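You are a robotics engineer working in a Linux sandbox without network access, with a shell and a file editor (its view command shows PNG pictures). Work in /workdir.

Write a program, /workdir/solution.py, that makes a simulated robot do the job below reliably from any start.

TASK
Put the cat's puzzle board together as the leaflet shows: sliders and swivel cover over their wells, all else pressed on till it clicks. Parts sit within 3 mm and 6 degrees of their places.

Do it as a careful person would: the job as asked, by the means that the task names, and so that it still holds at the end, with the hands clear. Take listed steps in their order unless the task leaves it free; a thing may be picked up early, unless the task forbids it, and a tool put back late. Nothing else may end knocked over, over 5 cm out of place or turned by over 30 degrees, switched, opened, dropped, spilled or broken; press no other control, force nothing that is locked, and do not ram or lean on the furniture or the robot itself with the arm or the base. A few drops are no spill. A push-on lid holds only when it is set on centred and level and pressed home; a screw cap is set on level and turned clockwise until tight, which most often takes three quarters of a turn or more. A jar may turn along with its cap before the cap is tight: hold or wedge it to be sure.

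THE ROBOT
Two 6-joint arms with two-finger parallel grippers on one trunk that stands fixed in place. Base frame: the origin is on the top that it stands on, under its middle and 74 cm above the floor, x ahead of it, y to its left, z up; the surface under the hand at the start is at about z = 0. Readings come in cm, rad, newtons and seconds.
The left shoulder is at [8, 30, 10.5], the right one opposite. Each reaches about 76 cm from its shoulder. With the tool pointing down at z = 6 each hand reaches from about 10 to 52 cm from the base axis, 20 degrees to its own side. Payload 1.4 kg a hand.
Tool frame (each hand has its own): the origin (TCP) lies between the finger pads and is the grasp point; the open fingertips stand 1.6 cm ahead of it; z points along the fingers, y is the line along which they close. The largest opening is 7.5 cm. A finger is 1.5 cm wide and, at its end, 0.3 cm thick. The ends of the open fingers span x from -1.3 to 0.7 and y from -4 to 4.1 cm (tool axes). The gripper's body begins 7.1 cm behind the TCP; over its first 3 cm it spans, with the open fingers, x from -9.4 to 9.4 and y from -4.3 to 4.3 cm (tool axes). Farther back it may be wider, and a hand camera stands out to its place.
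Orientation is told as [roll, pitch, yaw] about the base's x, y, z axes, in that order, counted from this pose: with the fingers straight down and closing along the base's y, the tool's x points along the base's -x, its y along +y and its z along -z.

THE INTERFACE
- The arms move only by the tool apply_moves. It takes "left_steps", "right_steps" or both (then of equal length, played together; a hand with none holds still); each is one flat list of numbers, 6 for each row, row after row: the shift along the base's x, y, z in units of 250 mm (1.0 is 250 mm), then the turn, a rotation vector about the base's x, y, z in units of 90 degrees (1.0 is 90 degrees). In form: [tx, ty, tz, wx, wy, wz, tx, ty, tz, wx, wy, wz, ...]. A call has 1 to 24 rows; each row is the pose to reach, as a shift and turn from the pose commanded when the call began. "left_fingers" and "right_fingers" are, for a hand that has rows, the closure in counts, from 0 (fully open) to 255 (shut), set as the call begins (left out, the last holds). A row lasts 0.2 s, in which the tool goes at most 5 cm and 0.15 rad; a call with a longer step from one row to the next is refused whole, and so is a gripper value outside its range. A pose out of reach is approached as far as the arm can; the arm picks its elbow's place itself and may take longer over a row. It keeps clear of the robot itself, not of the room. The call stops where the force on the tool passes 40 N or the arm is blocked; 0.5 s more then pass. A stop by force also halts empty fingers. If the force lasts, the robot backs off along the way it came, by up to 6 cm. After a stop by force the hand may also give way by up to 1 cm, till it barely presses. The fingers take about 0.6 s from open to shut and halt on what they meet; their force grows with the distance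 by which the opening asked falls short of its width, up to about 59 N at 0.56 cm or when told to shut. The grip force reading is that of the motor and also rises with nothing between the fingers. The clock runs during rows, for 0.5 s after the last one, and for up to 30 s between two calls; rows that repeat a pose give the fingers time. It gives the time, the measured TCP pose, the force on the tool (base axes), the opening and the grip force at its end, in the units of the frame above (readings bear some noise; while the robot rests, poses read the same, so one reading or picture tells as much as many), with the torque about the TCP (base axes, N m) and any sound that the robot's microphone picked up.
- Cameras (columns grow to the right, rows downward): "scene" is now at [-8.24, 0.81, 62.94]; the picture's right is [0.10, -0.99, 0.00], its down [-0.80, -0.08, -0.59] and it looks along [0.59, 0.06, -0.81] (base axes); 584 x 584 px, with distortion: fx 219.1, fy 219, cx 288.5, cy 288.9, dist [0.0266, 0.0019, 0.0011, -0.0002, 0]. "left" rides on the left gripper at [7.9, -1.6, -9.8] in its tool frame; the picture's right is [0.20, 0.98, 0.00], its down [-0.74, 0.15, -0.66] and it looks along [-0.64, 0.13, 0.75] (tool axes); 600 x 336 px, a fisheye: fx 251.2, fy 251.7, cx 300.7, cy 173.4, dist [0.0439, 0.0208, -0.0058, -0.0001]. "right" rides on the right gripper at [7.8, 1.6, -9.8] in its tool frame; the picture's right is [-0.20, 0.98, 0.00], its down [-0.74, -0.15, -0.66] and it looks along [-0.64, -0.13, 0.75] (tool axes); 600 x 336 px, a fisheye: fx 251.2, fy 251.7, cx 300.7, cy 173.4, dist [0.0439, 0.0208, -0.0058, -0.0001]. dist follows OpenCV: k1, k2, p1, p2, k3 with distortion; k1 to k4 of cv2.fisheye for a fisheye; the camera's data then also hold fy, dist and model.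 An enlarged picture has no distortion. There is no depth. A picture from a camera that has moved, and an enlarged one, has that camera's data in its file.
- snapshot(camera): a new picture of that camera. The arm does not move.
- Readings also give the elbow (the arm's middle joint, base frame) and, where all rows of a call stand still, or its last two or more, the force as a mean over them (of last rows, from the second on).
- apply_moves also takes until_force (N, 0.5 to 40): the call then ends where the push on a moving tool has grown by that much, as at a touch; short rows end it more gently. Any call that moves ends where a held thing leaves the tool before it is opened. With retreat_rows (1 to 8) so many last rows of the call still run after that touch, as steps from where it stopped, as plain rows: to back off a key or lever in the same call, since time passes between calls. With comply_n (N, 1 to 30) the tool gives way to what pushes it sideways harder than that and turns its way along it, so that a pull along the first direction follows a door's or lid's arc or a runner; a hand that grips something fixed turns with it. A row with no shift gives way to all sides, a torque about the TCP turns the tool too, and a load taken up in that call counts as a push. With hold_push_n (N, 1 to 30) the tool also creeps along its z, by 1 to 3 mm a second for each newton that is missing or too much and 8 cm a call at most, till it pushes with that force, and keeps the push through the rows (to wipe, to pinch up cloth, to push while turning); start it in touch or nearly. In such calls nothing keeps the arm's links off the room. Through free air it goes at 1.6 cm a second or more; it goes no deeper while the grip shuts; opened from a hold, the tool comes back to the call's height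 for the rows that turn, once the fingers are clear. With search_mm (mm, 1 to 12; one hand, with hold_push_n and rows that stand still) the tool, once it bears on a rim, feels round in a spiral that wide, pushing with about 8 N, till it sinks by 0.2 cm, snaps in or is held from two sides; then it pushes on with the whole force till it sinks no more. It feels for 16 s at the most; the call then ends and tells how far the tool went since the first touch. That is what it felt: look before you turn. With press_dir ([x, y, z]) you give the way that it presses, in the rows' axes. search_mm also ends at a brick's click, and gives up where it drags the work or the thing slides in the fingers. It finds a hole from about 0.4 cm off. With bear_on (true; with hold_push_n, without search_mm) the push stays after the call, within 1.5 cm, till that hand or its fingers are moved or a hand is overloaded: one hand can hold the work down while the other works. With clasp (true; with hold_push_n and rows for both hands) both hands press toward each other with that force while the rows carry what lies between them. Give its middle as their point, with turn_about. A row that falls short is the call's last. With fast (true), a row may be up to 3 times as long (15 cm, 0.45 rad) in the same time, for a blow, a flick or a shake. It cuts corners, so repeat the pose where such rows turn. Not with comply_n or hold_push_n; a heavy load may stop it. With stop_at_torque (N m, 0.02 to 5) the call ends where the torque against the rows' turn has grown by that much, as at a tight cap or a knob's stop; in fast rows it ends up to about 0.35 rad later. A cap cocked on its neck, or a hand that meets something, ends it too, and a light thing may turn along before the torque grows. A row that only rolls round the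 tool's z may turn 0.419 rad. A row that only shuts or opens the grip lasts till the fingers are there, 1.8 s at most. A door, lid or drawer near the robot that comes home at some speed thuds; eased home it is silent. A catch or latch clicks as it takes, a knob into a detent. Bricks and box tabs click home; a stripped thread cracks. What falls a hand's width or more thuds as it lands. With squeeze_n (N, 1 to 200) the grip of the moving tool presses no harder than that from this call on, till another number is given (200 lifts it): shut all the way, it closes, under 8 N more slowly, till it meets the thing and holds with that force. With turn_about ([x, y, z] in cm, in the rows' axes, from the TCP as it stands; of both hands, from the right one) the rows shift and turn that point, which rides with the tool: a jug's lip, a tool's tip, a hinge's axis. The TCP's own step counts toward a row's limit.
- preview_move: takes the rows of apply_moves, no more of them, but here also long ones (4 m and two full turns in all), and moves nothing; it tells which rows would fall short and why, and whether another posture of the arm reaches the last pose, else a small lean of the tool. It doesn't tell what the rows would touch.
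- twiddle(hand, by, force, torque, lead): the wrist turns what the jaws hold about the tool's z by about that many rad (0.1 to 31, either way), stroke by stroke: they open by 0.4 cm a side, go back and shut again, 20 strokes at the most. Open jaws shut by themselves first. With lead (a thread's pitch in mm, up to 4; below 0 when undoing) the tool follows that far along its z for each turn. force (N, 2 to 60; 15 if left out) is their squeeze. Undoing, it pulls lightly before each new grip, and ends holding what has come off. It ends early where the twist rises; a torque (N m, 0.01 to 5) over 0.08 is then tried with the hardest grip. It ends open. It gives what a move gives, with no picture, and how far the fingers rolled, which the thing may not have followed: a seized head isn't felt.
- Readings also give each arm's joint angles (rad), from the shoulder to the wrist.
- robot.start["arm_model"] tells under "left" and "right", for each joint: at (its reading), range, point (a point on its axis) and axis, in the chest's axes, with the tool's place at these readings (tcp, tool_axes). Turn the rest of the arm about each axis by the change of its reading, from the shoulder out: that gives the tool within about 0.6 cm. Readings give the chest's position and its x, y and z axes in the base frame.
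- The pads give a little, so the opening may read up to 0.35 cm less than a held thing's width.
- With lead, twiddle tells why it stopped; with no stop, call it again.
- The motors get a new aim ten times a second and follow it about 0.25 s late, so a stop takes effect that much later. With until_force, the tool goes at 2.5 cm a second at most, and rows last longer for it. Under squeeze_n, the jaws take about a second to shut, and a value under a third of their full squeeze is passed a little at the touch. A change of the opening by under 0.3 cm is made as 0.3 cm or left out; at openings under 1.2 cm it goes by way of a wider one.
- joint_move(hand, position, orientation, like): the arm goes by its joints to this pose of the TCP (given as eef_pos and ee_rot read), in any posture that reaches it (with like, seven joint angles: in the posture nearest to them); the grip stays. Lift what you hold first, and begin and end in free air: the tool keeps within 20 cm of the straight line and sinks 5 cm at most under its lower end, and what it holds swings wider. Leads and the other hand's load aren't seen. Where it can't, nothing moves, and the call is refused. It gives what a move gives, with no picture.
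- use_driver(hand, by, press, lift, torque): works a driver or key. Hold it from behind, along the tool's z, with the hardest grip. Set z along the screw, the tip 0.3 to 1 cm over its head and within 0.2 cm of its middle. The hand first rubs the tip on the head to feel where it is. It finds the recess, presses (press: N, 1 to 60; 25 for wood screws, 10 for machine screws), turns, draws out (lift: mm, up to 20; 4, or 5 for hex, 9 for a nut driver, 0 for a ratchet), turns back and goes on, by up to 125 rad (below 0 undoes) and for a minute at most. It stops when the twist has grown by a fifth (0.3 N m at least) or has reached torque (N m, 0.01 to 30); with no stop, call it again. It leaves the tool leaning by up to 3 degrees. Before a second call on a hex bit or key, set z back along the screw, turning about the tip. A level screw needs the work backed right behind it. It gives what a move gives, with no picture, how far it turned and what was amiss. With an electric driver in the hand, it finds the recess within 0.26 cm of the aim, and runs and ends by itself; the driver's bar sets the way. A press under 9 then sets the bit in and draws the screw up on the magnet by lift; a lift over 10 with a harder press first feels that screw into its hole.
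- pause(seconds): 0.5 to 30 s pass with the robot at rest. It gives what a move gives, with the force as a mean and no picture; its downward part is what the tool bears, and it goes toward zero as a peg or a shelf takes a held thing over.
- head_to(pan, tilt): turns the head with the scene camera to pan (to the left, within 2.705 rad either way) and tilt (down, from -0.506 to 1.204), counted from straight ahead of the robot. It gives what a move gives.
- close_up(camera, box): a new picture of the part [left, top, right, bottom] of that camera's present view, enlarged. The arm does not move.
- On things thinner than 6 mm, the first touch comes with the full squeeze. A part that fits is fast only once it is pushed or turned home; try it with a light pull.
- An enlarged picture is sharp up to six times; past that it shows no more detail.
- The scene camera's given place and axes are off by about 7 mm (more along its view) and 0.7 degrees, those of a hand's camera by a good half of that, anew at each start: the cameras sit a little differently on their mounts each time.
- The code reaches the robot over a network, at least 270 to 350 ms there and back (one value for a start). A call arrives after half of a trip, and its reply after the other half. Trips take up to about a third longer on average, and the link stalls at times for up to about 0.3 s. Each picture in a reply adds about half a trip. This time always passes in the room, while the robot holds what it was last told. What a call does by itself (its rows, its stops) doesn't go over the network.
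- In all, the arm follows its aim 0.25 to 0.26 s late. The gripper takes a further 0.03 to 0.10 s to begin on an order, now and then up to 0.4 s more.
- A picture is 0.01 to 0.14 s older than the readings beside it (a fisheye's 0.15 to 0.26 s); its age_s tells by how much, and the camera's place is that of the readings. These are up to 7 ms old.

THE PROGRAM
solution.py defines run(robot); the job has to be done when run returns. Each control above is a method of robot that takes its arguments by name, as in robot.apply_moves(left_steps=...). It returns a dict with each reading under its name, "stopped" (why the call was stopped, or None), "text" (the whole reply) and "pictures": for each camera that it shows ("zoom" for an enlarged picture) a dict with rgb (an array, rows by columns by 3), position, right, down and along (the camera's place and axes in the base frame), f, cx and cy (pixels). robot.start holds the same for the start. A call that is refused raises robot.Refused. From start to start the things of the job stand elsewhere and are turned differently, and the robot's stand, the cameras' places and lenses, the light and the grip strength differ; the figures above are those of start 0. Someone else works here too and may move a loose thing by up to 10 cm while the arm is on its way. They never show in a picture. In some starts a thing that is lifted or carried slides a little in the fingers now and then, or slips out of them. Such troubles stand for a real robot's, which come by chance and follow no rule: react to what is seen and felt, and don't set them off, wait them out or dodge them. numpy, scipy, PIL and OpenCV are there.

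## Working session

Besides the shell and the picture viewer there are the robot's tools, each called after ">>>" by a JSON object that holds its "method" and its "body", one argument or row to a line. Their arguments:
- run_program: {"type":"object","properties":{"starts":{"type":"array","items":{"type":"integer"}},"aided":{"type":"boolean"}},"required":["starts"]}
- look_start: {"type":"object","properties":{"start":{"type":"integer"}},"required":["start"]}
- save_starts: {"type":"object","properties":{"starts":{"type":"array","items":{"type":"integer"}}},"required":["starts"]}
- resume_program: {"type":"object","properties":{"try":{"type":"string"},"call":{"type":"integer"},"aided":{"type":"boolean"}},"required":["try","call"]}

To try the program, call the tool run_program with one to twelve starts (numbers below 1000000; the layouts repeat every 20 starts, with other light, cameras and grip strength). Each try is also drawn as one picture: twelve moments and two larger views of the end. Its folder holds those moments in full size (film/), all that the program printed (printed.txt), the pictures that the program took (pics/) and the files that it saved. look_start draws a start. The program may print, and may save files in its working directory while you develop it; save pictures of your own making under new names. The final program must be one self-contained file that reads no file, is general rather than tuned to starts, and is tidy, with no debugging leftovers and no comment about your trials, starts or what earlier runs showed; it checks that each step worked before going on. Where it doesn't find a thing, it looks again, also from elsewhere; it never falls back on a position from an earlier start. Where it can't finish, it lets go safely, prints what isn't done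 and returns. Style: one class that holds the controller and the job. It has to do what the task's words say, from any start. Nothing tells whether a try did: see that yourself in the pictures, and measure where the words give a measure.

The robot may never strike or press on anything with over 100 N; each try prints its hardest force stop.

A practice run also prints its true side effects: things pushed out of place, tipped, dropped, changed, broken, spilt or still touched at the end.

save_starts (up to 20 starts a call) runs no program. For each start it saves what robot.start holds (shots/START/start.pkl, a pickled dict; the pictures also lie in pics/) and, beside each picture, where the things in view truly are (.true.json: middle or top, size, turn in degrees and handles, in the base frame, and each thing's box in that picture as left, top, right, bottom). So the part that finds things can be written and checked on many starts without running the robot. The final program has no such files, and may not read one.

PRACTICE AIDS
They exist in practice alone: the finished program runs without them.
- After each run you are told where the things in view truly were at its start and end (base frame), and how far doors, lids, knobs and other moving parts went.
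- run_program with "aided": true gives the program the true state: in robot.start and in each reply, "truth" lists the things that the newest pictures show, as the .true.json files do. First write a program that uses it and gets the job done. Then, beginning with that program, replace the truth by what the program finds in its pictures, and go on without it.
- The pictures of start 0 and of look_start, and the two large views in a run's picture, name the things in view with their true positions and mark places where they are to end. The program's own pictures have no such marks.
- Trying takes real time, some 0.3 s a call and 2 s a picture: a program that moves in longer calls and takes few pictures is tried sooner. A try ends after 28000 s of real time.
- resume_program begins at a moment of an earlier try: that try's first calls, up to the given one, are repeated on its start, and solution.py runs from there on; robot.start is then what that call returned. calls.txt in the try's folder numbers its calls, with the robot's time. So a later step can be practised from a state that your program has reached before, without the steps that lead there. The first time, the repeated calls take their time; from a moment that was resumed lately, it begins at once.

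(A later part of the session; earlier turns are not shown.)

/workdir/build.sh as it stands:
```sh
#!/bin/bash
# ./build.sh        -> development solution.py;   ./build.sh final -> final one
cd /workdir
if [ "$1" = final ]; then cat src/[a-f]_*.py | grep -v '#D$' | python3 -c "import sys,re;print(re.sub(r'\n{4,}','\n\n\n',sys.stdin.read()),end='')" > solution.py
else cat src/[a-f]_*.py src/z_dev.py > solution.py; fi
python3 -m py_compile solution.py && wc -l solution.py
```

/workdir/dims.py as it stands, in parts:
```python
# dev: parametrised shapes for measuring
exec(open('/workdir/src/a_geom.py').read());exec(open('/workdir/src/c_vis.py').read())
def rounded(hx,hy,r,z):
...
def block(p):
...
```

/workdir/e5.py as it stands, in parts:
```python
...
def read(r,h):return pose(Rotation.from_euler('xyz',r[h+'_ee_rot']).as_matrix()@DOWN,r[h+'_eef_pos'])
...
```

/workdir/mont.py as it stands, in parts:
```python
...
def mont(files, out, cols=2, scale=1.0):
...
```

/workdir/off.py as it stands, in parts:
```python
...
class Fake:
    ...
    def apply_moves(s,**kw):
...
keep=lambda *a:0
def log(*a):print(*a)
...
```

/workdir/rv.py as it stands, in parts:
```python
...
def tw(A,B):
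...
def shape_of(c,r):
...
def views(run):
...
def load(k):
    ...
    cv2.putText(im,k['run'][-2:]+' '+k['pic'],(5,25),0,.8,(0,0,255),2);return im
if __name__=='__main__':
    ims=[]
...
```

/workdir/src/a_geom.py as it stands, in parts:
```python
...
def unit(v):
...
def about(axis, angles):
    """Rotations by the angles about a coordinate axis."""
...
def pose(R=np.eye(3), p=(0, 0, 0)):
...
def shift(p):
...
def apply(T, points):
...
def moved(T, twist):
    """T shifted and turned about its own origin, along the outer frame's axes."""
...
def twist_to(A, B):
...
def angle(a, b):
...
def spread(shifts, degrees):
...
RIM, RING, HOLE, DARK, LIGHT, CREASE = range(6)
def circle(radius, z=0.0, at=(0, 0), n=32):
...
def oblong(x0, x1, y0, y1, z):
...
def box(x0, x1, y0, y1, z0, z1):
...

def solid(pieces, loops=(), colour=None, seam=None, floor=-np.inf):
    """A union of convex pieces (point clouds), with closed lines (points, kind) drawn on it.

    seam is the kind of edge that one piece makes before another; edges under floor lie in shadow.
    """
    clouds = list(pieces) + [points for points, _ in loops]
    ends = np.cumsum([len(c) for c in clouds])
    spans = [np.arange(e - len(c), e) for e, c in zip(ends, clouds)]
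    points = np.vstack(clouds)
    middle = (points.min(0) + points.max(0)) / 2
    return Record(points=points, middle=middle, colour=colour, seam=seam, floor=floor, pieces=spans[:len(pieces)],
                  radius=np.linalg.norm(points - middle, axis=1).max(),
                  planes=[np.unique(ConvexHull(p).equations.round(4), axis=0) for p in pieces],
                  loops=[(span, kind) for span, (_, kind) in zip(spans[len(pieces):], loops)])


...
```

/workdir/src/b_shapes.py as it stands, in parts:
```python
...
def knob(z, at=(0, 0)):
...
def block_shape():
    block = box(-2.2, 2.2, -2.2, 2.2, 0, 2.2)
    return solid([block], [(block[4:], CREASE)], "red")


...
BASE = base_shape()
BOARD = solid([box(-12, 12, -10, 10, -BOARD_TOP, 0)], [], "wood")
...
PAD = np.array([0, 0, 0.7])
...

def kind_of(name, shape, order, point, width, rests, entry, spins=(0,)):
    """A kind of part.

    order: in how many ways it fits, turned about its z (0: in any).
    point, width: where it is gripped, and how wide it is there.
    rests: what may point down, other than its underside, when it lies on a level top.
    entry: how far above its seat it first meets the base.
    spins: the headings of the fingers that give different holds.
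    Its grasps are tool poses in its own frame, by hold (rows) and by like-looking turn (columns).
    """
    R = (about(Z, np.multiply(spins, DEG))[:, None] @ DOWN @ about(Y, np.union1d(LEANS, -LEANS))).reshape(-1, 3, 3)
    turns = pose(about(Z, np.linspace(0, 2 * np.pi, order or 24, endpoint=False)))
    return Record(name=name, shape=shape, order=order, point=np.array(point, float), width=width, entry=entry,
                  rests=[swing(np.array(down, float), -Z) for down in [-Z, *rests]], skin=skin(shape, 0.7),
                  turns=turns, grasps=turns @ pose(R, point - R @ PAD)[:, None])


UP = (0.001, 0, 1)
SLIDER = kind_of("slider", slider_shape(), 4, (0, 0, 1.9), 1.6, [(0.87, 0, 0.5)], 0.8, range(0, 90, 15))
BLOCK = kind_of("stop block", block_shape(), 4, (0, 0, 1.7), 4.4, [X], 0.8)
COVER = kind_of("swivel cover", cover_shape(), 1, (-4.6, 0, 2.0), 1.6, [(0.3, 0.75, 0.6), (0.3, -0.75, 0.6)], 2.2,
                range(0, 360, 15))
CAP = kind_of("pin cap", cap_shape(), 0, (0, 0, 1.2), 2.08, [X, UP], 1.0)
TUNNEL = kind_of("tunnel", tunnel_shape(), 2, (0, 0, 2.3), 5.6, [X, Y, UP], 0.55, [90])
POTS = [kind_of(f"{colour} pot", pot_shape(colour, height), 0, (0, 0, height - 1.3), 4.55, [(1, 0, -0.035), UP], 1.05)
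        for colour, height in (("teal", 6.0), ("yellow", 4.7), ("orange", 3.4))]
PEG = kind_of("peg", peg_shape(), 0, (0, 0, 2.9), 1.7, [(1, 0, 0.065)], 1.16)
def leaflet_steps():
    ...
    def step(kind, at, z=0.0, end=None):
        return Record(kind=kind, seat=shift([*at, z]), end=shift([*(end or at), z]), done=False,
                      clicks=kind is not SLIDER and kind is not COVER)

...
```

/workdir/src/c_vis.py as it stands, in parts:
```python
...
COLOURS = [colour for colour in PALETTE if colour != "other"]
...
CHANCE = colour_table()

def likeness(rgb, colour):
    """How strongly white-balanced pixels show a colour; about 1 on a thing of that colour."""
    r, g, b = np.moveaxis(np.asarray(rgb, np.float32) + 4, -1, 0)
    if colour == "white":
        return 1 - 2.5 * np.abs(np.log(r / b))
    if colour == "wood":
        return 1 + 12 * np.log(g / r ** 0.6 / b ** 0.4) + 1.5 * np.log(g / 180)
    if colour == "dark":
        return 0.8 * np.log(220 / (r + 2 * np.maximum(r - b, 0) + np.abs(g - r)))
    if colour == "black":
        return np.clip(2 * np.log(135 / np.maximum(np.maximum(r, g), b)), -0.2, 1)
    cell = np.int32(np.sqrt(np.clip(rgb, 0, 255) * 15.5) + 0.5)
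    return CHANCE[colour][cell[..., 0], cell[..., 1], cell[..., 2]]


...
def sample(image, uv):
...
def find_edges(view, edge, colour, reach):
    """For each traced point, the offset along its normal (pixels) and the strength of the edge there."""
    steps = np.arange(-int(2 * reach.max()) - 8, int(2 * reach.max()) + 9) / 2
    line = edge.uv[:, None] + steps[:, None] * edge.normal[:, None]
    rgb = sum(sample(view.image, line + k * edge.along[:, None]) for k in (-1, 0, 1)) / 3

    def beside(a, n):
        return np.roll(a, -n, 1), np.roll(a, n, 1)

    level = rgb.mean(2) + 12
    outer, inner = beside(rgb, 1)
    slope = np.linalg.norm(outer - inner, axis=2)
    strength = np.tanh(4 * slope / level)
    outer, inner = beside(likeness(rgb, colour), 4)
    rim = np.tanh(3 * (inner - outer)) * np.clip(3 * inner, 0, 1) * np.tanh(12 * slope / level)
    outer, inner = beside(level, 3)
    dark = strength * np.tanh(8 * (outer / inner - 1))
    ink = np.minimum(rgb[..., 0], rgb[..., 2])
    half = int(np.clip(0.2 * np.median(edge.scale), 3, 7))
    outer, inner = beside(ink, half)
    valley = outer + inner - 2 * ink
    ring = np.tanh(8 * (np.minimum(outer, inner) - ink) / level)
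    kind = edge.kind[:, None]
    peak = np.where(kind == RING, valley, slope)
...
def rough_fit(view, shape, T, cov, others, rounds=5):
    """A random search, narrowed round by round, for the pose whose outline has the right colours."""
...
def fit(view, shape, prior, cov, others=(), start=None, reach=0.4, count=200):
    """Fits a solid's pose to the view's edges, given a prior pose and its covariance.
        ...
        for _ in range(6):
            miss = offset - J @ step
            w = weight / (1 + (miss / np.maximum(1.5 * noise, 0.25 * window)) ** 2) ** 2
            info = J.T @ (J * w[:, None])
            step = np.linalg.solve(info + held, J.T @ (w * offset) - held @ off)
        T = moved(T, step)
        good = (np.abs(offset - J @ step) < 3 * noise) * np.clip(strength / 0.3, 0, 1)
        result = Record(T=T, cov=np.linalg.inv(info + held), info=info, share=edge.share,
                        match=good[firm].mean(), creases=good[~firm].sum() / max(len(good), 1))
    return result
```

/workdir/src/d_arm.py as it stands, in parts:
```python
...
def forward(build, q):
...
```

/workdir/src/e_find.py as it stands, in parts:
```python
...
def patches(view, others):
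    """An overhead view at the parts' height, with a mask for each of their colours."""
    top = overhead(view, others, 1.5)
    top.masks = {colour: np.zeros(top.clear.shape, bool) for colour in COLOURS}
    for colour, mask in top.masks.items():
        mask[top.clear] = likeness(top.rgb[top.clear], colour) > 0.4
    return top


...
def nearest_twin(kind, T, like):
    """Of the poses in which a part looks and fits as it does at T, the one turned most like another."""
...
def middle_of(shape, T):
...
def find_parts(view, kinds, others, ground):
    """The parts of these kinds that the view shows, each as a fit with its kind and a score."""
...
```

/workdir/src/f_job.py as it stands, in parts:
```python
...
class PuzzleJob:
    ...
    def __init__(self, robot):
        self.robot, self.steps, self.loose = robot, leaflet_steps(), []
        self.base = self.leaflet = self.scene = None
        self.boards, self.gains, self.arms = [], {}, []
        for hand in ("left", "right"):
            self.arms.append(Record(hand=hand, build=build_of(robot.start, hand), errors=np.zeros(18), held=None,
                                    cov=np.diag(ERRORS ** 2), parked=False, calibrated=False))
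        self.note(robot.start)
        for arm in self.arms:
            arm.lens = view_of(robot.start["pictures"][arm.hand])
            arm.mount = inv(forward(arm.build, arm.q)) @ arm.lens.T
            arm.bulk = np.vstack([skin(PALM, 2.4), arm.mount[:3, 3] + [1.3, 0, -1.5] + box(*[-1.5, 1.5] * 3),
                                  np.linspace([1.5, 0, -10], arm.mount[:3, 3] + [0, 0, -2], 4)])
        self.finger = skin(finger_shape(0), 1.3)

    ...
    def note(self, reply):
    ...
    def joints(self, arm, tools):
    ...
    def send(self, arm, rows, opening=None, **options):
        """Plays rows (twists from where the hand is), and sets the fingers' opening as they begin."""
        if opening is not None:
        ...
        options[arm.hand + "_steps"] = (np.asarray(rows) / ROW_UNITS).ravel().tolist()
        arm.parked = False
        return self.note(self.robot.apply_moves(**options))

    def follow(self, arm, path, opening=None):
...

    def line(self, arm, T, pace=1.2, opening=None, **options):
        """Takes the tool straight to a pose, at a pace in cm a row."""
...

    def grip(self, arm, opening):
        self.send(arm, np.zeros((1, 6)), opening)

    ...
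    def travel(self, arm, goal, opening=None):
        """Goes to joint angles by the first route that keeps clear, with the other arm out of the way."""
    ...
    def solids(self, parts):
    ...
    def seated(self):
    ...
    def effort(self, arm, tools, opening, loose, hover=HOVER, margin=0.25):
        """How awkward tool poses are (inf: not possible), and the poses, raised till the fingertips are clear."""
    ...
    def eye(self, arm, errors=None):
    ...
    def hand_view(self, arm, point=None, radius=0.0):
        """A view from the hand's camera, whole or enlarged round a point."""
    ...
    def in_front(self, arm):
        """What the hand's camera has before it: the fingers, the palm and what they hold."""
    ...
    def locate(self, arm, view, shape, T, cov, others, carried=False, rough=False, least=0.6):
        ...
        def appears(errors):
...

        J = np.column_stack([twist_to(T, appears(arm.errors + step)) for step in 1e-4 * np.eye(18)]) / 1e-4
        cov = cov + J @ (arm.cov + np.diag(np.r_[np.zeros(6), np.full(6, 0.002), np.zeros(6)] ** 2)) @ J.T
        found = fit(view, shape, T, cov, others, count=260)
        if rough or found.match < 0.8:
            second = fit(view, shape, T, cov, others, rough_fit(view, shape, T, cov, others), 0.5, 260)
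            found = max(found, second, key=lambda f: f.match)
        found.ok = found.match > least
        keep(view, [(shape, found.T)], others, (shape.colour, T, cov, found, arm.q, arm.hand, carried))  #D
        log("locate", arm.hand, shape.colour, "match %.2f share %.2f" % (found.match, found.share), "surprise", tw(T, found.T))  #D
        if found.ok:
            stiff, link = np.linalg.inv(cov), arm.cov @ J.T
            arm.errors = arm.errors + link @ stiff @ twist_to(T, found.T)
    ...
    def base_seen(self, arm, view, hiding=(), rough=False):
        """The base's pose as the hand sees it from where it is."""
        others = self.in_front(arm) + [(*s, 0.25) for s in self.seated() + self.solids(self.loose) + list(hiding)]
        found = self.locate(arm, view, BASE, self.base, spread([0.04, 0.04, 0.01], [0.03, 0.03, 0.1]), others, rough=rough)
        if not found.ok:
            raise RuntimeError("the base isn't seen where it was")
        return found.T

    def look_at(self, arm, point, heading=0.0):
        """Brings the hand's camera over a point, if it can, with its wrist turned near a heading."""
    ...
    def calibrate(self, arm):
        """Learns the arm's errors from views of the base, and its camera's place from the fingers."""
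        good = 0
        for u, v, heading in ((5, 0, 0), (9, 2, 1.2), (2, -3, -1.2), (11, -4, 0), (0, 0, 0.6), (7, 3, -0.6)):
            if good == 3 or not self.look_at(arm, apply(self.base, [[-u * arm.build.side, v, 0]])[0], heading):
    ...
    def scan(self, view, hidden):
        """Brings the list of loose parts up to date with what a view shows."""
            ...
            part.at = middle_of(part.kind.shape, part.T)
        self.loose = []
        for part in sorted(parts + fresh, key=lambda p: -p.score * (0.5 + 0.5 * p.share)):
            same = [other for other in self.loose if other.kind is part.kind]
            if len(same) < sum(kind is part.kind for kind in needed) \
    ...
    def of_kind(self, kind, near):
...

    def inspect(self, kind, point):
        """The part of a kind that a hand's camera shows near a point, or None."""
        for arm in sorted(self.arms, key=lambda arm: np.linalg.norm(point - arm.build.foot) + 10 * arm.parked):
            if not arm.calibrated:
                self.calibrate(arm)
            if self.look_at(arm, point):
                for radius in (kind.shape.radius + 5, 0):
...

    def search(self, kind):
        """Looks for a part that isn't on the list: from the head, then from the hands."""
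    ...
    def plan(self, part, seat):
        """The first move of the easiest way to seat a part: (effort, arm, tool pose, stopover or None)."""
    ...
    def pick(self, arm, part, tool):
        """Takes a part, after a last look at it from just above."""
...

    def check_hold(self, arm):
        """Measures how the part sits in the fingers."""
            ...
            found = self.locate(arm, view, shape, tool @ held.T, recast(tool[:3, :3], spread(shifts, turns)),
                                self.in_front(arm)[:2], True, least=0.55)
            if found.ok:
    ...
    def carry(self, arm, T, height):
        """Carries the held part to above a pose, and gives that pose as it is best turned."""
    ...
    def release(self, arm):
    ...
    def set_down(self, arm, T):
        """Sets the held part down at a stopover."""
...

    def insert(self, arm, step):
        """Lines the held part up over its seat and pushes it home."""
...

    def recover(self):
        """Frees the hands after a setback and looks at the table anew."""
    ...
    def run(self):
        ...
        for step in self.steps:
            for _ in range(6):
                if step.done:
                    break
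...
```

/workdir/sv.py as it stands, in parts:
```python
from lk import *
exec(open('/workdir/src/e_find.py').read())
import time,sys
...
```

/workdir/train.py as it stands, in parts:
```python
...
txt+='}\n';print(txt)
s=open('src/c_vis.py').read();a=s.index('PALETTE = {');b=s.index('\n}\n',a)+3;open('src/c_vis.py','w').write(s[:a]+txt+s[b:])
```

```bash
cd /workdir; export OMP_NUM_THREADS=1
python3 - <<'E'
c=open('src/c_vis.py').read()
c=c.replace('''    if colour == "black":
        return np.clip(2 * np.log(135 / np.maximum(np.maximum(r, g), b)), -0.2, 1)
    cell = np.int32(np.sqrt(np.clip(rgb, 0, 255) * 15.5) + 0.5)
    return CHANCE[colour][cell[..., 0], cell[..., 1], cell[..., 2]]
''','''    if colour == "black":
        return 0.6 * np.log(220 / (np.maximum(r, g) + 2 * np.abs(r - b) + 8))
    gloom = np.clip((45 - np.maximum(np.maximum(r, g), b)) / 30, 0, 0.6)
    return np.maximum(chance(rgb, colour), gloom)
''')
c=c.replace('''def likeness(rgb, colour):''','''def chance(rgb, colour):
    cell = np.int32(np.sqrt(np.clip(rgb, 0, 255) * 15.5) + 0.5)
    return CHANCE[colour][cell[..., 0], cell[..., 1], cell[..., 2]]


def likeness(rgb, colour):''')
c=c.replace('''    strength = np.tanh(4 * slope / level)
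    outer, inner = beside(likeness(rgb, colour), 4)
    rim = np.tanh(3 * (inner - outer)) * np.clip(3 * inner, 0, 1) * np.tanh(12 * slope / level)
''','''    sharp = np.maximum(slope - 0.6 * np.minimum(*beside(slope, 6)) - 0.4, 0) / level
    strength = np.tanh(4 * sharp)
    outer, inner = beside(likeness(rgb, colour), 4)
    rim = np.tanh(3 * (inner - outer)) * np.clip(3 * inner, 0, 1) * np.tanh(12 * sharp)
''')
c=c.replace('''match=good[firm].mean(), creases''','''miss=((offset - J @ step) / edge.scale)[firm & (strength > 0.3)],  #D
                        match=good[firm].mean(), creases''')
open('src/c_vis.py','w').write(c)
e=open('src/e_find.py').read()
e=e.replace('''        mask[top.clear] = likeness(top.rgb[top.clear], colour) > 0.4
''','''        mask[top.clear] = chance(top.rgb[top.clear], colour) > 0.4
    dark = cv2.GaussianBlur(np.where(top.clear, likeness(top.rgb, "black"), 0), (0, 0), 1)
    top.masks["black"] = (dark > 0.15) & (cv2.morphologyEx(dark, cv2.MORPH_TOPHAT, np.ones((33, 33))) > 0.35) \\
        & ~np.any(list(top.masks.values()), 0)
''').replace('top.masks = {colour: np.zeros(top.clear.shape, bool) for colour in COLOURS}','top.masks = {colour: np.zeros(top.clear.shape, bool) for colour in COLOURS[:-1]}')
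open('src/e_find.py','w').write(e)
g=open('src/a_geom.py').read()
g=g.replace('''def solid(pieces''','''def rounded(corners, radius):
    """A box with its edges rounded."""
    outward = np.sign(corners - corners.mean(0))[:, None]
    return (corners[:, None] + radius * outward * (unit(box(0, 1, 0, 1, 0, 1)[1:]) - 1)).reshape(-1, 3)


def solid(pieces''')
open('src/a_geom.py','w').write(g)
E
cat > t6.py <<'E'
from rv import *
def blk(r):
    b=box(-2.2,2.2,-2.2,2.2,0,2.2);c=.3*r
    return solid([rounded(b,r)],[(oblong(-2.2+c,2.2-c,-2.2+c,2.2-c,2.2-c),CREASE)],'red')
def sld(r):
    b=box(-2.2,2.2,-2.2,2.2,0,.31);c=.3*r
    return solid([rounded(b,r),knob(.31)],[(oblong(-2.2+c,2.2-c,-2.2+c,2.2-c,.31-c),LIGHT),(circle(.8,2.74),LIGHT)],'green',DARK)
V=views('009_start6')+views('009_start0')
for col,mk,rs in(('red',blk,(.01,.08,.12,.16,.2,.25)),('green',sld,(.01,.05,.08,.11,.15))):
    K=[k for k in V if k['more'][0]==col and k['more'][3].match>.4];L=[load(k) for k in K]
    for r in rs:
        sh=mk(r);out=[]
        for k,(v,o) in zip(K,L):
            T=k['items'][0][2];f=fit(v,sh,T,spread(.3,4),o,count=260);f=fit(v,sh,f.T,spread(.3,4),o,count=260)
            out.append((f.match,np.sqrt(np.mean(np.minimum(f.miss**2,.03**2)))*10,(f.T-T)[:3,3]@unit(T[:3,3]-v.T[:3,3])*10))
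        print(col,r,len(K),np.mean(out,0).round(3),np.min(out,0)[0].round(2))
E
python3 t6.py
```

```text
red 0.01 9 [ 0.67  0.09 -0.18] 0.49
red 0.08 9 [ 0.69  0.08 -1.33] 0.51
red 0.12 9 [ 0.69  0.08 -1.94] 0.51
red 0.16 9 [ 0.68  0.06 -2.33] 0.5
red 0.2 9 [ 0.7   0.07 -2.89] 0.5
red 0.25 9 [ 0.75  0.1  -3.68] 0.64
green 0.01 31 [ 0.89  0.09 -0.32] 0.73
green 0.05 31 [ 0.88  0.11 -1.15] 0.74
green 0.08 31 [ 0.88  0.11 -1.51] 0.73
green 0.11 31 [ 0.87  0.11 -2.  ] 0.73
green 0.15 31 [ 0.89  0.11 -2.85] 0.73
```

```bash
cd /workdir; export OMP_NUM_THREADS=1; python3 - <<'E'
s=open('src/b_shapes.py').read()
s=s.replace('''    block = box(-2.2, 2.2, -2.2, 2.2, 0, 2.2)
    return solid([block], [(block[4:], CREASE)], "red")''','''    return solid([rounded(box(-2.2, 2.2, -2.2, 2.2, 0, 2.2), 0.15)], [(oblong(-2.15, 2.15, -2.15, 2.15, 2.15), CREASE)], "red")''')
open('src/b_shapes.py','w').write(s)
c=open('src/c_vis.py').read()
c=c.replace('''miss=((offset - J @ step) / edge.scale)[firm & (strength > 0.3)],  #D''','''miss=((offset - J @ step) / edge.scale)[firm & (strength > 0.3)], dbg=(edge.uv, firm, good, strength),  #D''')
open('src/c_vis.py','w').write(c)
r=open('rv.py').read()
r=r.replace("if __name__=='__main__':",'''def marks(v,f,txt=''):
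    im=np.ascontiguousarray(np.clip(255*(np.clip(v.image,0,255)/255)**.7,0,255).astype(np.uint8)[...,::-1])
    for p,fi,g,s in zip(*getattr(f,'dbg',[[]]*4)):
        if fi or g>.5:cv2.circle(im,(int(p[0]*16),int(p[1]*16)),26,((0,255,0) if fi else (255,255,0)) if g>.5 else (0,0,255) if s>.15 else (255,0,255),-1,cv2.LINE_AA,4)
    cv2.putText(im,txt+' m%.2f'%f.match,(5,25),0,.8,(0,0,255),2);return im
if __name__=='__main__':''')
open('rv.py','w').write(r)
E
cat > t7.py <<'E'
from rv import *
ims=[]
for run,n in(('009_start6',118),('009_start6',112),('009_start0',194),('009_start0',23),('009_start0',26)):
    k=[k for k in views(run) if k['n']==n][0];v,o=load(k);c,T,cov=k['more'][:3];sh=shape_of(*k['items'][0][:2])
    f=fit(v,sh,T,cov,o,count=260);ims.append(marks(v,f,str(n)));print(n,tw(T,f.T))
for n in (156,183,185):
    k=[k for k in views('009_start6') if k['n']==n][0];v,o=load(k)
    if n!=185:G=[(BASE,k['more'][2][0])]+[(BOARD,T) for T in k['more'][2][1:]]
    P=find_parts(v,[CAP],o,G);print([(p.score,angle(p.T[:3,2],Z)/DEG,p.share) for p in P])
    ims.append(marks(v,P[0]) if P else np.uint8(np.clip(likeness(v.image,'black')*255,0,255))[...,None].repeat(3,2))
mont(ims,'v/a.png',4,.66)
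E
python3 t7.py
```

```text
118 [ 0.  -0.9  2.1] mm [ 1.5 -0.4  0.4] deg
112 [-2.6 -0.5  5.1] mm [ 0.2 -0.   0.2] deg
194 [-0.9 -1.2  1.1] mm [-0.7  0.4  0.6] deg
23 [ 0.2  0.7 -0.2] mm [ 0.5 -0.5  0.2] deg
26 [ 0.8  0.7 -1. ] mm [ 2.8 -4.  -1.2] deg
[(np.float64(0.886826600884785), np.float64(94.83622135853373), np.float64(1.0))]
[(np.float64(0.8277530162304674), np.float64(11.60056188231176), np.float64(1.0))]
[(np.float64(1.0450954540749713), np.float64(86.30003541726666), np.float64(0.6790123456790124))]
```

View /workdir/v/a.png

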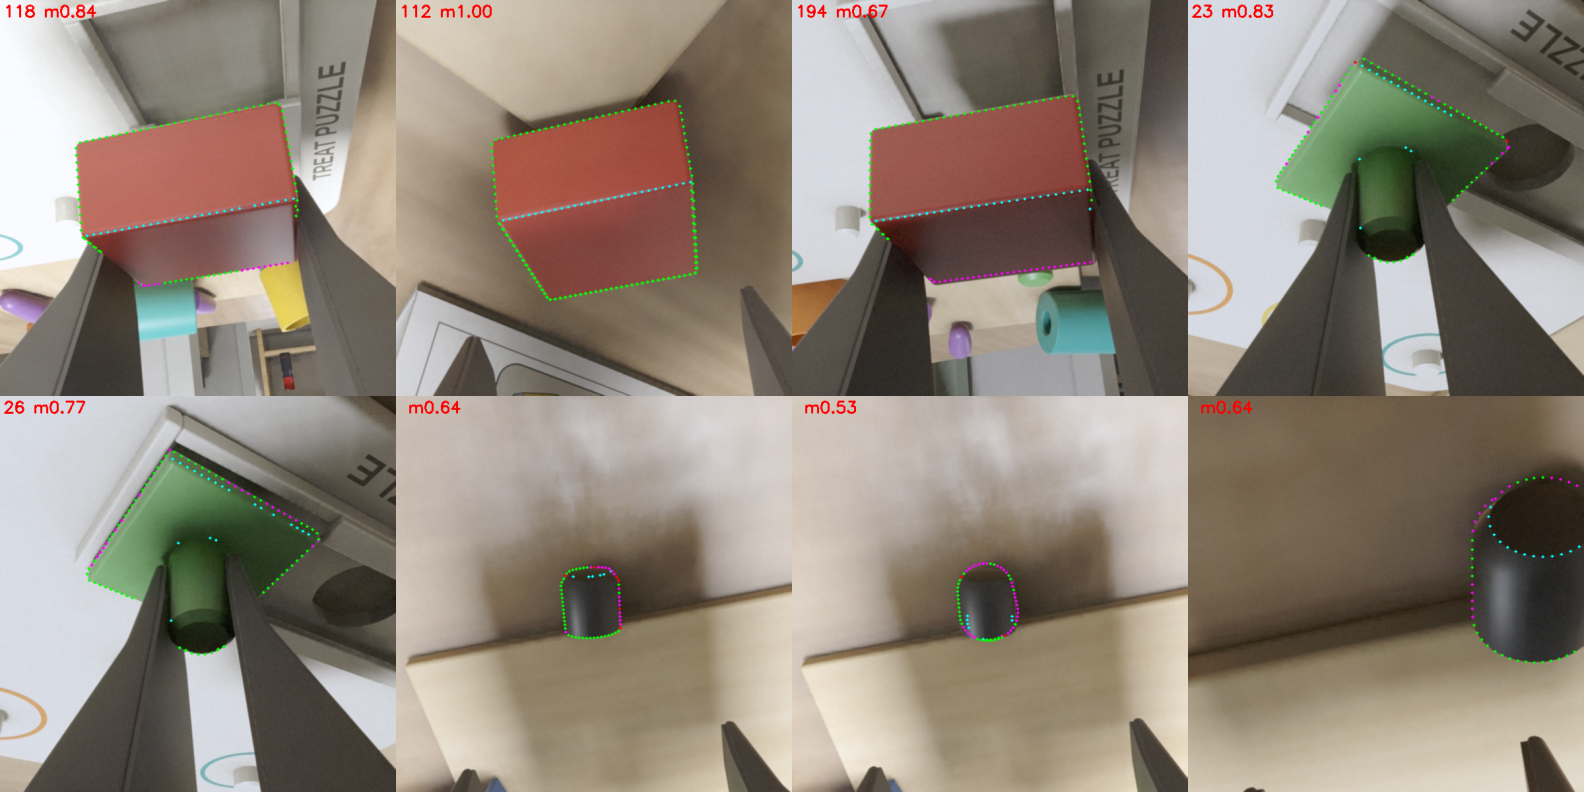

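```bash
cd /workdir; export OMP_NUM_THREADS=1; python3 - <<'E'
c=open('src/c_vis.py').read()
c=c.replace('''    rgb = sum(sample(view.image, line + k * edge.along[:, None]) for k in (-1, 0, 1)) / 3
''','''    apart = np.clip(np.median(edge.scale) / 25, 1, 2.5)
    rgb = sum(sample(view.image, line + k * apart * edge.along[:, None]) for k in (-1, 0, 1)) / 3
''')
c=c.replace('''    rim = np.tanh(3 * (inner - outer)) * np.clip(3 * inner, 0, 1) * np.tanh(12 * sharp)
''','''    rim = np.maximum(np.tanh(3 * (inner - outer)) * np.clip(3 * inner, 0, 1),
                     0.4 * np.clip(1.7 - 1.7 * np.maximum(outer, outer - inner + 0.3), 0, 1)) * np.tanh(12 * sharp)
''')
open('src/c_vis.py','w').write(c)

j=open('src/f_job.py').read()
def sub(a,b,new):
    global j
    i=j.index(a);k=j.index(b,i);j=j[:i]+new+j[k:]
j=j.replace('self.boards, self.gains, self.arms = [], {}, []','self.boards, self.gains, self.arms, self.misses, self.clicked = [], {}, [], [], False')
j=j.replace('''        arm.parked = False
        return self.note(self.robot.apply_moves(**options))
''','''        reply = self.robot.apply_moves(**options)
        arm.parked = False
        self.clicked |= any(sound in line for line in reply["text"].splitlines() if line.startswith("heard")
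                            for sound in ("snap", "click"))
        return self.note(reply)
''')
sub('    def line(self','    def grip(','''    def line(self, arm, T, pace=1.2, aim_first=False, **options):
        """Takes the tool straight to a pose, at a pace in cm a row; with aim_first, all but its height early."""
        twist = twist_to(forward(arm.build, arm.q), forward(arm.build, self.joints(arm, T)))
        count = int(min(max(np.linalg.norm(twist[:3]) / pace, np.linalg.norm(twist[3:]) / 0.08), 20)) + 1
        rows = np.outer(np.r_[np.arange(1, count + 1) / count, 1], twist)
        if aim_first and np.linalg.norm(twist[3:]) < 0.1 and np.linalg.norm(twist[:2]) < 1:
            rows[:, [0, 1, 3, 4, 5]] = twist[[0, 1, 3, 4, 5]]
            rows = np.vstack([rows[0] * [1, 1, 0.4, 1, 1, 1], rows])
        return self.send(arm, rows, **options)

''')
j=j.replace('''        if rough or found.match < 0.8:
            second = fit(view, shape, T, cov, others, rough_fit(view, shape, T, cov, others), 0.5, 260)
            found = max(found, second, key=lambda f: f.match)
''','''        if rough or found.match < 0.8:
            second = fit(view, shape, T, cov, others, rough_fit(view, shape, T, cov, others), 0.6, 260)
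            found = max(found, fit(view, shape, T, cov, others, second.T, 0.4, 260), key=lambda f: f.match)
''')
j=j.replace('''        if found.ok:
            stiff''','''        if found.match > 0.8:
            stiff''').replace('np.full(6, 0.002)','np.full(6, 0.003)')
j=j.replace('''others, rough=rough)
        if not found.ok:''','''others,
                            rough=rough, least=0.8 if rough else 0.6)
        if not found.ok:''')
j=j.replace('''        self.loose = []
        for part in sorted(parts + fresh, key=lambda p: -p.score * (0.5 + 0.5 * p.share)):
''','''            part.trust = part.score * (0.5 + 0.5 * part.share) - 0.25 * self.missed(part.kind, part.at)
        self.loose = []
        for part in sorted(parts + fresh, key=lambda p: -p.trust):
''')
sub('    def inspect(','    def search(','''    def missed(self, kind, point):
        """How often a close look at a point has failed to lead to a part of a kind."""
        return sum(other is kind and np.linalg.norm(at - point) < 2 for other, at in self.misses)

    def inspect(self, kind, point):
        """The part of a kind that a hand's camera shows near a point, or None."""
        for arm in sorted(self.arms, key=lambda arm: np.linalg.norm(point - arm.build.foot) + 10 * arm.parked):
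            self.calibrate(arm)
            if self.look_at(arm, point, (0, 1.2, -1.2)[self.missed(kind, point) % 3]):
                for radius in (kind.shape.radius + 5, 0):
                    self.scan(self.hand_view(arm, point if radius else None, radius), self.in_front(arm))
                    for part in self.of_kind(kind, point)[:1]:
                        if np.linalg.norm(part.at - point) < 3:
                            return part
                break
        self.misses.append((kind, point))
        self.loose = [part for part in self.loose if part.at is not point]

''')
j=j.replace('''                if not arm.calibrated:
                    self.calibrate(arm)
''','''                self.calibrate(arm)
''').replace('''        good = 0
        for u, v, heading''','''        if arm.calibrated:
            return
        good = 0
        for u, v, heading''')
j=j.replace('''        if not found.ok:
            raise RuntimeError(f"the {kind.name} isn't where it was")''','''        if not found.ok:
            self.misses.append((kind, part.at))
            raise RuntimeError(f"the {kind.name} isn't where it was")''')
j=j.replace('''    def check_hold(self, arm):''','''    def check_hold(self, arm, hiding=()):''').replace('self.in_front(arm)[:2], True, least=0.55)','self.in_front(arm)[:2] + list(hiding), True, least=0.55)')
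sub('    def insert(','    def recover(','''    def seat_seen(self, arm, step):
        """Measures the held part and its seat, and gives the seat's pose, turned like the part."""
        base = self.base_seen(arm, self.hand_view(arm))
        before = self.eye(arm)
        self.check_hold(arm, [(BASE, shift(-0.1 * Z) @ base, 0)])
        part = self.tool(arm) @ arm.held.T
        seat = nearest_twin(step.kind, self.eye(arm) @ inv(before) @ base @ step.seat, part)
        log("off", tw(seat, part), "in base", middle_of(step.kind.shape, inv(base) @ part).round(2))  #D
        return seat

    def insert(self, arm, step):
        """Lowers the held part into its seat, lifting and aiming anew while it hangs on an edge."""
        kind, held = step.kind, arm.held
        self.carry(arm, self.base @ step.seat, kind.entry + 2.5)
        self.clicked = False
        for dither in np.vstack([np.zeros((2, 3)), circle(0.11, n=4)]):
            for height in (kind.entry + 1.1, kind.entry + 0.35):
                self.line(arm, shift(height * Z + dither) @ self.seat_seen(arm, step) @ inv(held.T), 0.5)
            seat = self.seat_seen(arm, step)
            reply = self.line(arm, shift(dither - 0.1 * Z) @ seat @ inv(held.T), 0.3, True, until_force=18)
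            log("lowered", tw(seat, self.tool(arm) @ held.T), reply[arm.hand + "_force"])  #D
            seat = self.seat_seen(arm, step)
            if self.clicked or self.engaged(step, step.seat @ inv(seat) @ self.tool(arm) @ held.T):
                if step.clicks and not self.clicked:
                    reply = self.send(arm, np.zeros((6, 6)), hold_push_n=20, press_dir=[0, 0, -1])
                    log("pushed", tw(seat, self.tool(arm) @ held.T), reply[arm.hand + "_force"])  #D
                    self.line(arm, self.tool(arm) @ inv(shift([0, 0, 0])) + pose(0 * DOWN, 0.6 * Z) - pose(0 * DOWN))
                return self.release(arm)
            self.line(arm, shift((kind.entry + 1.8) * Z) @ seat @ inv(held.T))
        raise RuntimeError(f"the {kind.name} doesn't go into its seat")

    def engaged(self, step, T):
        """Whether a part, at a pose in the base's frame, is down in its seat or on its way to its end."""
        ends = step.seat[:3, 3], step.end[:3, 3]
        off = T[:3, 3] - np.clip(T[:3, 3], np.minimum(*ends) - 0.6 * X * (step.kind is SLIDER), np.maximum(*ends))
        return np.linalg.norm(off[:2]) < 0.3 and off[2] < 0.2 + 0.15 * step.clicks and angle(T[:3, 2], Z) < 4.5 * DEG

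    def measure(self, arm, kind, place):
        """Where a part sits that should be at a place on the base; both in the base's frame."""
        base = self.base_seen(arm, self.hand_view(arm), [(kind.shape, self.base @ place)])
        view = self.hand_view(arm, middle_of(kind.shape, base @ place), kind.shape.radius + 1.5)
        others = self.in_front(arm) + [(shape, base @ inv(self.base) @ T, 0.15) for shape, T in self.seated()]
        others.append((BASE, shift(-0.1 * Z) @ base, 0))
        found = fit(view, kind.shape, base @ place, spread(0.25, 4), others, count=260)
        keep(view, [(kind.shape, found.T)], others, ("measure", base @ place, found, base))  #D
        log("measure", kind.name, "m%.2f" % found.match, tw(place, inv(base) @ found.T))  #D
        if found.match < 0.5:
            raise RuntimeError(f"the {kind.name} isn't seen on its seat")
        return inv(base) @ found.T

    def approach(self, tools, opening, handicap):
        """Brings a hand over the easiest of several ways (columns) through tool poses in the base's frame."""
        cost = handicap + np.array([self.effort(arm, self.base @ tools, opening, self.solids(self.loose), 3.0)[0].sum(0)
                                    + arm.parked for arm in self.arms])
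        log("approach", cost.min(1))  #D
        if cost.min() == np.inf:
            raise RuntimeError("a seated part is out of reach")
        hand, way = np.unravel_index(cost.argmin(), cost.shape)
        arm = self.arms[hand]
        self.calibrate(arm)
        self.travel(arm, self.joints(arm, shift(3 * Z) @ self.base @ tools[0, way]), opening)
        return arm, way

    def slide(self, kind, T, end):
        """Pushes a part by its knob, between loosely closed fingers; gives where it then sits."""
        twist = twist_to(T, nearest_twin(kind, end, T))
        knobs = apply(moved(T, np.outer(np.linspace(0, 1, 21), twist)), [kind.point])[:, 0]
        knobs[:, 2] = kind.point[2]
        length, gape = np.linalg.norm(knobs[-1] - knobs[0]), kind.width + 0.5
        along = (knobs[-1] - knobs[0]) / length
        spins = np.arctan2(along[1], along[0]) + np.outer([1, -1], np.arange(60, 121, 15) * DEG).ravel()
        R = (about(Z, spins)[:, None] @ DOWN @ about(Y, np.arange(-40, 41, 10) * DEG)).reshape(-1, 3, 3)
        tools, square = pose(R, knobs[:, None] - R @ PAD), np.abs(R[:, :, 1] @ along)
        arm, k = self.approach(tools[[0, -1]], gape + 1, 8 * (1 - square))
        base = self.base_seen(arm, self.hand_view(arm), [(kind.shape, self.base @ T)])
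        self.line(arm, base @ tools[0, k])
        self.grip(arm, gape)
        slack = shift(along * (arm.opening - kind.width) / 2 / square[k])
        for stage in (2, 5, 12, 20) if length > 2 else (20,):
            goal = base @ slack @ tools[stage, k]
            reply = self.line(arm, goal, 0.5, until_force=12)
            log("slid", tw(goal, self.tool(arm)), reply[arm.hand + "_force"])  #D
            if np.linalg.norm(twist_to(goal, self.tool(arm))[:2]) > 0.45:
                self.line(arm, shift(0.6 * (self.tool(arm) - goal)[:3, 3]) @ self.tool(arm))
                self.release(arm)
                raise RuntimeError(f"the {kind.name} is jammed")
        self.release(arm)
        return self.measure(arm, kind, nearest_twin(kind, end, T))

    def press(self, step, heading):
        """Presses a part from above with the fingertips, harder and harder till it clicks."""
        kind, spins = step.kind, np.arange(0, 360, 30) * DEG
        opening, height, flat = kind.crown
        R = (about(Z, spins)[:, None] @ DOWN @ about(Y, np.arange(-36, 37, 4) * DEG)).reshape(-1, 3, 3)
        tips = [0.05, 0, 1.6] - flat * np.outer(np.clip(5 * R[:, 2, 0], -0.6, 0.6), X)
        tools = step.seat @ pose(R, (height + 0.1) * Z - np.einsum("nij,nj->ni", R, tips))
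        arm, k = self.approach(tools[None], opening, 3 * R[:, 2, 0] ** 2 + heading * R[:, 0, 1] * R[:, 1, 1])
        for above in (1.2, 0.3):
            goal = self.base_seen(arm, self.hand_view(arm), [(kind.shape, self.base @ step.seat)]) @ tools[k]
            self.line(arm, shift(above * Z) @ goal, 0.5, True)
        self.clicked = False
        for depth in (1.0, 0.5, 0.5, 0.5, 0.5, 0.5):
            reply = self.send(arm, np.outer([0.25, 0.5, 0.75, 1, 1], [0, 0, -depth, 0, 0, 0]))
            log("press", tw(goal, self.tool(arm)), reply[arm.hand + "_force"])  #D
            if self.clicked or reply["stopped"] or (goal - self.tool(arm))[2, 3] > 1.0:
                break
        self.send(arm, np.outer(np.linspace(0.15, 1, 7), [0, 0, 4.0, 0, 0, 0]))
        return arm

    # ---- the job

    def advance(self, step):
        """Makes one move toward a step's end."""
        kind, seat = step.kind, self.base @ step.seat
        if not self.of_kind(kind, Z):
            self.search(kind)
        part = max(self.of_kind(kind, Z), key=lambda p: p.score + p.T[2, 2] - 0.02 * np.linalg.norm(p.at - seat[:3, 3]))
        part = self.inspect(kind, part.at)
        if part is None:
            return
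        T = inv(self.base) @ part.T
        if self.engaged(step, T):
            self.loose = [other for other in self.loose if other is not part]
            self.clicked = False
        else:
            cost, arm, tool, stopover = self.plan(part, seat)
            if cost == np.inf:
                self.misses.append((kind, part.at))
                raise RuntimeError(f"there is no way to take the {kind.name}")
            self.calibrate(arm)
            self.pick(arm, part, tool)
            if stopover is not None:
                return self.set_down(arm, stopover)
            self.insert(arm, step)
            T = step.seat if self.clicked and step.clicks else self.measure(arm, kind, step.seat)
            if step.clicks and self.clicked: self.measure(arm, kind, step.seat)  #D
        self.finish(step, T)

    def finish(self, step, T):
        """Takes a part that is in its seat to its end: presses it home, or slides it over its well."""
        kind = step.kind
        for attempt in range(4):
            if not self.engaged(step, T):
                raise RuntimeError(f"the {kind.name} isn't down in its seat")
            off = np.linalg.norm((apply(T, [kind.point]) - apply(step.end, [kind.point]))[0, :2])
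            step.done = self.clicked if step.clicks else off < 0.16
            if step.done:
                log("DONE", kind.name)  #D
                return
            if step.clicks:
                arm = self.press(step, (0, 2, -2, 0)[attempt])
                T = T if self.clicked else self.measure(arm, kind, step.seat)
            else:
                T = self.slide(kind, T, step.end)
        raise RuntimeError(f"the {kind.name} doesn't get to its end")

''')
j=j.replace('''                    self.line(arm, self.tool(arm) @ inv(shift([0, 0, 0])) + pose(0 * DOWN, 0.6 * Z) - pose(0 * DOWN))
''','''                    self.line(arm, shift(0.8 * Z) @ self.tool(arm), 0.4)
''')
j=j.replace('for _ in range(6):\n                if step.done','for _ in range(9):\n                if step.done')
open('src/f_job.py','w').write(j)
s=open('src/b_shapes.py').read()
s=s.replace('def kind_of(name, shape, order, point, width, rests, entry, spins=(0,)):','def kind_of(name, shape, order, point, width, rests, entry, crown=None, spins=(0,)):')
s=s.replace('''    spins: the headings''','''    crown: for pressing it home: the fingers' opening, the height at which they bear, and whether it is flat there.
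    spins: the headings''').replace('entry=entry,\n','entry=entry,\n                  crown=crown,')
s=s.replace('crown=crown,                  rests','crown=crown, rests')
s=s.replace('0.8, range(0, 90, 15))','0.8, spins=range(0, 90, 15))').replace('[X], 0.8)','[X], 0.8, (0, 2.2, True))').replace('                range(0, 360, 15))','                spins=range(0, 360, 15))')
s=s.replace('[X, UP], 1.0)','[X, UP], 1.0, (0, 2.0, True))').replace('0.55, [90])','0.55, (0, 5.4, True))').replace('UP], 1.05)\n','UP], 1.05,\n                (4.1, height, True))\n').replace('1.16)\n','1.16, (0, 5.2, False))\n')
s=s.replace('done=False,\n                      clicks=kind is not SLIDER and kind is not COVER)','done=False, clicks=bool(kind.crown))')
open('src/b_shapes.py','w').write(s)
E
tail -42 src/b_shapes.py | head -30; python3 t7.py; ./build.sh; python3 off.py 4 13 | grep 'cap\|time'
```

```text
LEANS = np.array([0, 10, 20, 28, 35, 41, 47, 60, 75, 90, 110, 130]) * DEG


def kind_of(name, shape, order, point, width, rests, entry, crown=None, spins=(0,)):
    """A kind of part.

    order: in how many ways it fits, turned about its z (0: in any).
    point, width: where it is gripped, and how wide it is there.
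    rests: what may point down, other than its underside, when it lies on a level top.
    entry: how far above its seat it first meets the base.
    crown: for pressing it home: the fingers' opening, the height at which they bear, and whether it is flat there.
    spins: the headings of the fingers that give different holds.
    Its grasps are tool poses in its own frame, by hold (rows) and by like-looking turn (columns).
    """
    R = (about(Z, np.multiply(spins, DEG))[:, None] @ DOWN @ about(Y, np.union1d(LEANS, -LEANS))).reshape(-1, 3, 3)
    turns = pose(about(Z, np.linspace(0, 2 * np.pi, order or 24, endpoint=False)))
    return Record(name=name, shape=shape, order=order, point=np.array(point, float), width=width, entry=entry,
                  crown=crown, rests=[swing(np.array(down, float), -Z) for down in [-Z, *rests]], skin=skin(shape, 0.7),
                  turns=turns, grasps=turns @ pose(R, point - R @ PAD)[:, None])


UP = (0.001, 0, 1)
SLIDER = kind_of("slider", slider_shape(), 4, (0, 0, 1.9), 1.6, [(0.87, 0, 0.5)], 0.8, spins=range(0, 90, 15))
BLOCK = kind_of("stop block", block_shape(), 4, (0, 0, 1.7), 4.4, [X], 0.8, (0, 2.2, True))
COVER = kind_of("swivel cover", cover_shape(), 1, (-4.6, 0, 2.0), 1.6, [(0.3, 0.75, 0.6), (0.3, -0.75, 0.6)], 2.2,
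                spins=range(0, 360, 15))
CAP = kind_of("pin cap", cap_shape(), 0, (0, 0, 1.2), 2.08, [X, UP], 1.0, (0, 2.0, True))
TUNNEL = kind_of("tunnel", tunnel_shape(), 2, (0, 0, 2.3), 5.6, [X, Y, UP], 0.55, (0, 5.4, True))
POTS = [kind_of(f"{colour} pot", pot_shape(colour, height), 0, (0, 0, height - 1.3), 4.55, [(1, 0, -0.035), UP], 1.05,
                (4.1, height, True))
118 [-0.  -0.9  2.1] mm [ 1.5 -0.3  0.5] deg
112 [-2.6 -0.5  5.1] mm [ 0.1 -0.   0.2] deg
194 [-0.7 -0.9  1.5] mm [ 0.9 -0.1  0.4] deg
23 [ 0.2  0.7 -0.2] mm [ 0.5 -0.5  0.2] deg
26 [ 0.8  0.7 -1. ] mm [ 2.7 -3.9 -1.2] deg
[(np.float64(1.0615343498566046), np.float64(95.89324683213255), np.float64(1.0))]
[(np.float64(0.9625271862731662), np.float64(10.179009135275894), np.float64(1.0))]
[(np.float64(1.119779018520655), np.float64(86.20070835557424), np.float64(0.6829268292682927))]
1584 solution.py
time 7.321621894836426
    pin cap [40.8 60.4  1. ] tilt 2 m0.44 sh1.00 sc0.78 err [ 18.6 104.5   0. ] true tilt 90
    pin cap [ 21.7 -43.4   1.5] tilt 93 m0.56 sh1.00 sc0.68 err [-0.5  0.7  0.5] true tilt 90
time 7.78356146812439
plan pin cap direct 1.7 best 1.7 0 pick 0.6 lean 18 None
```

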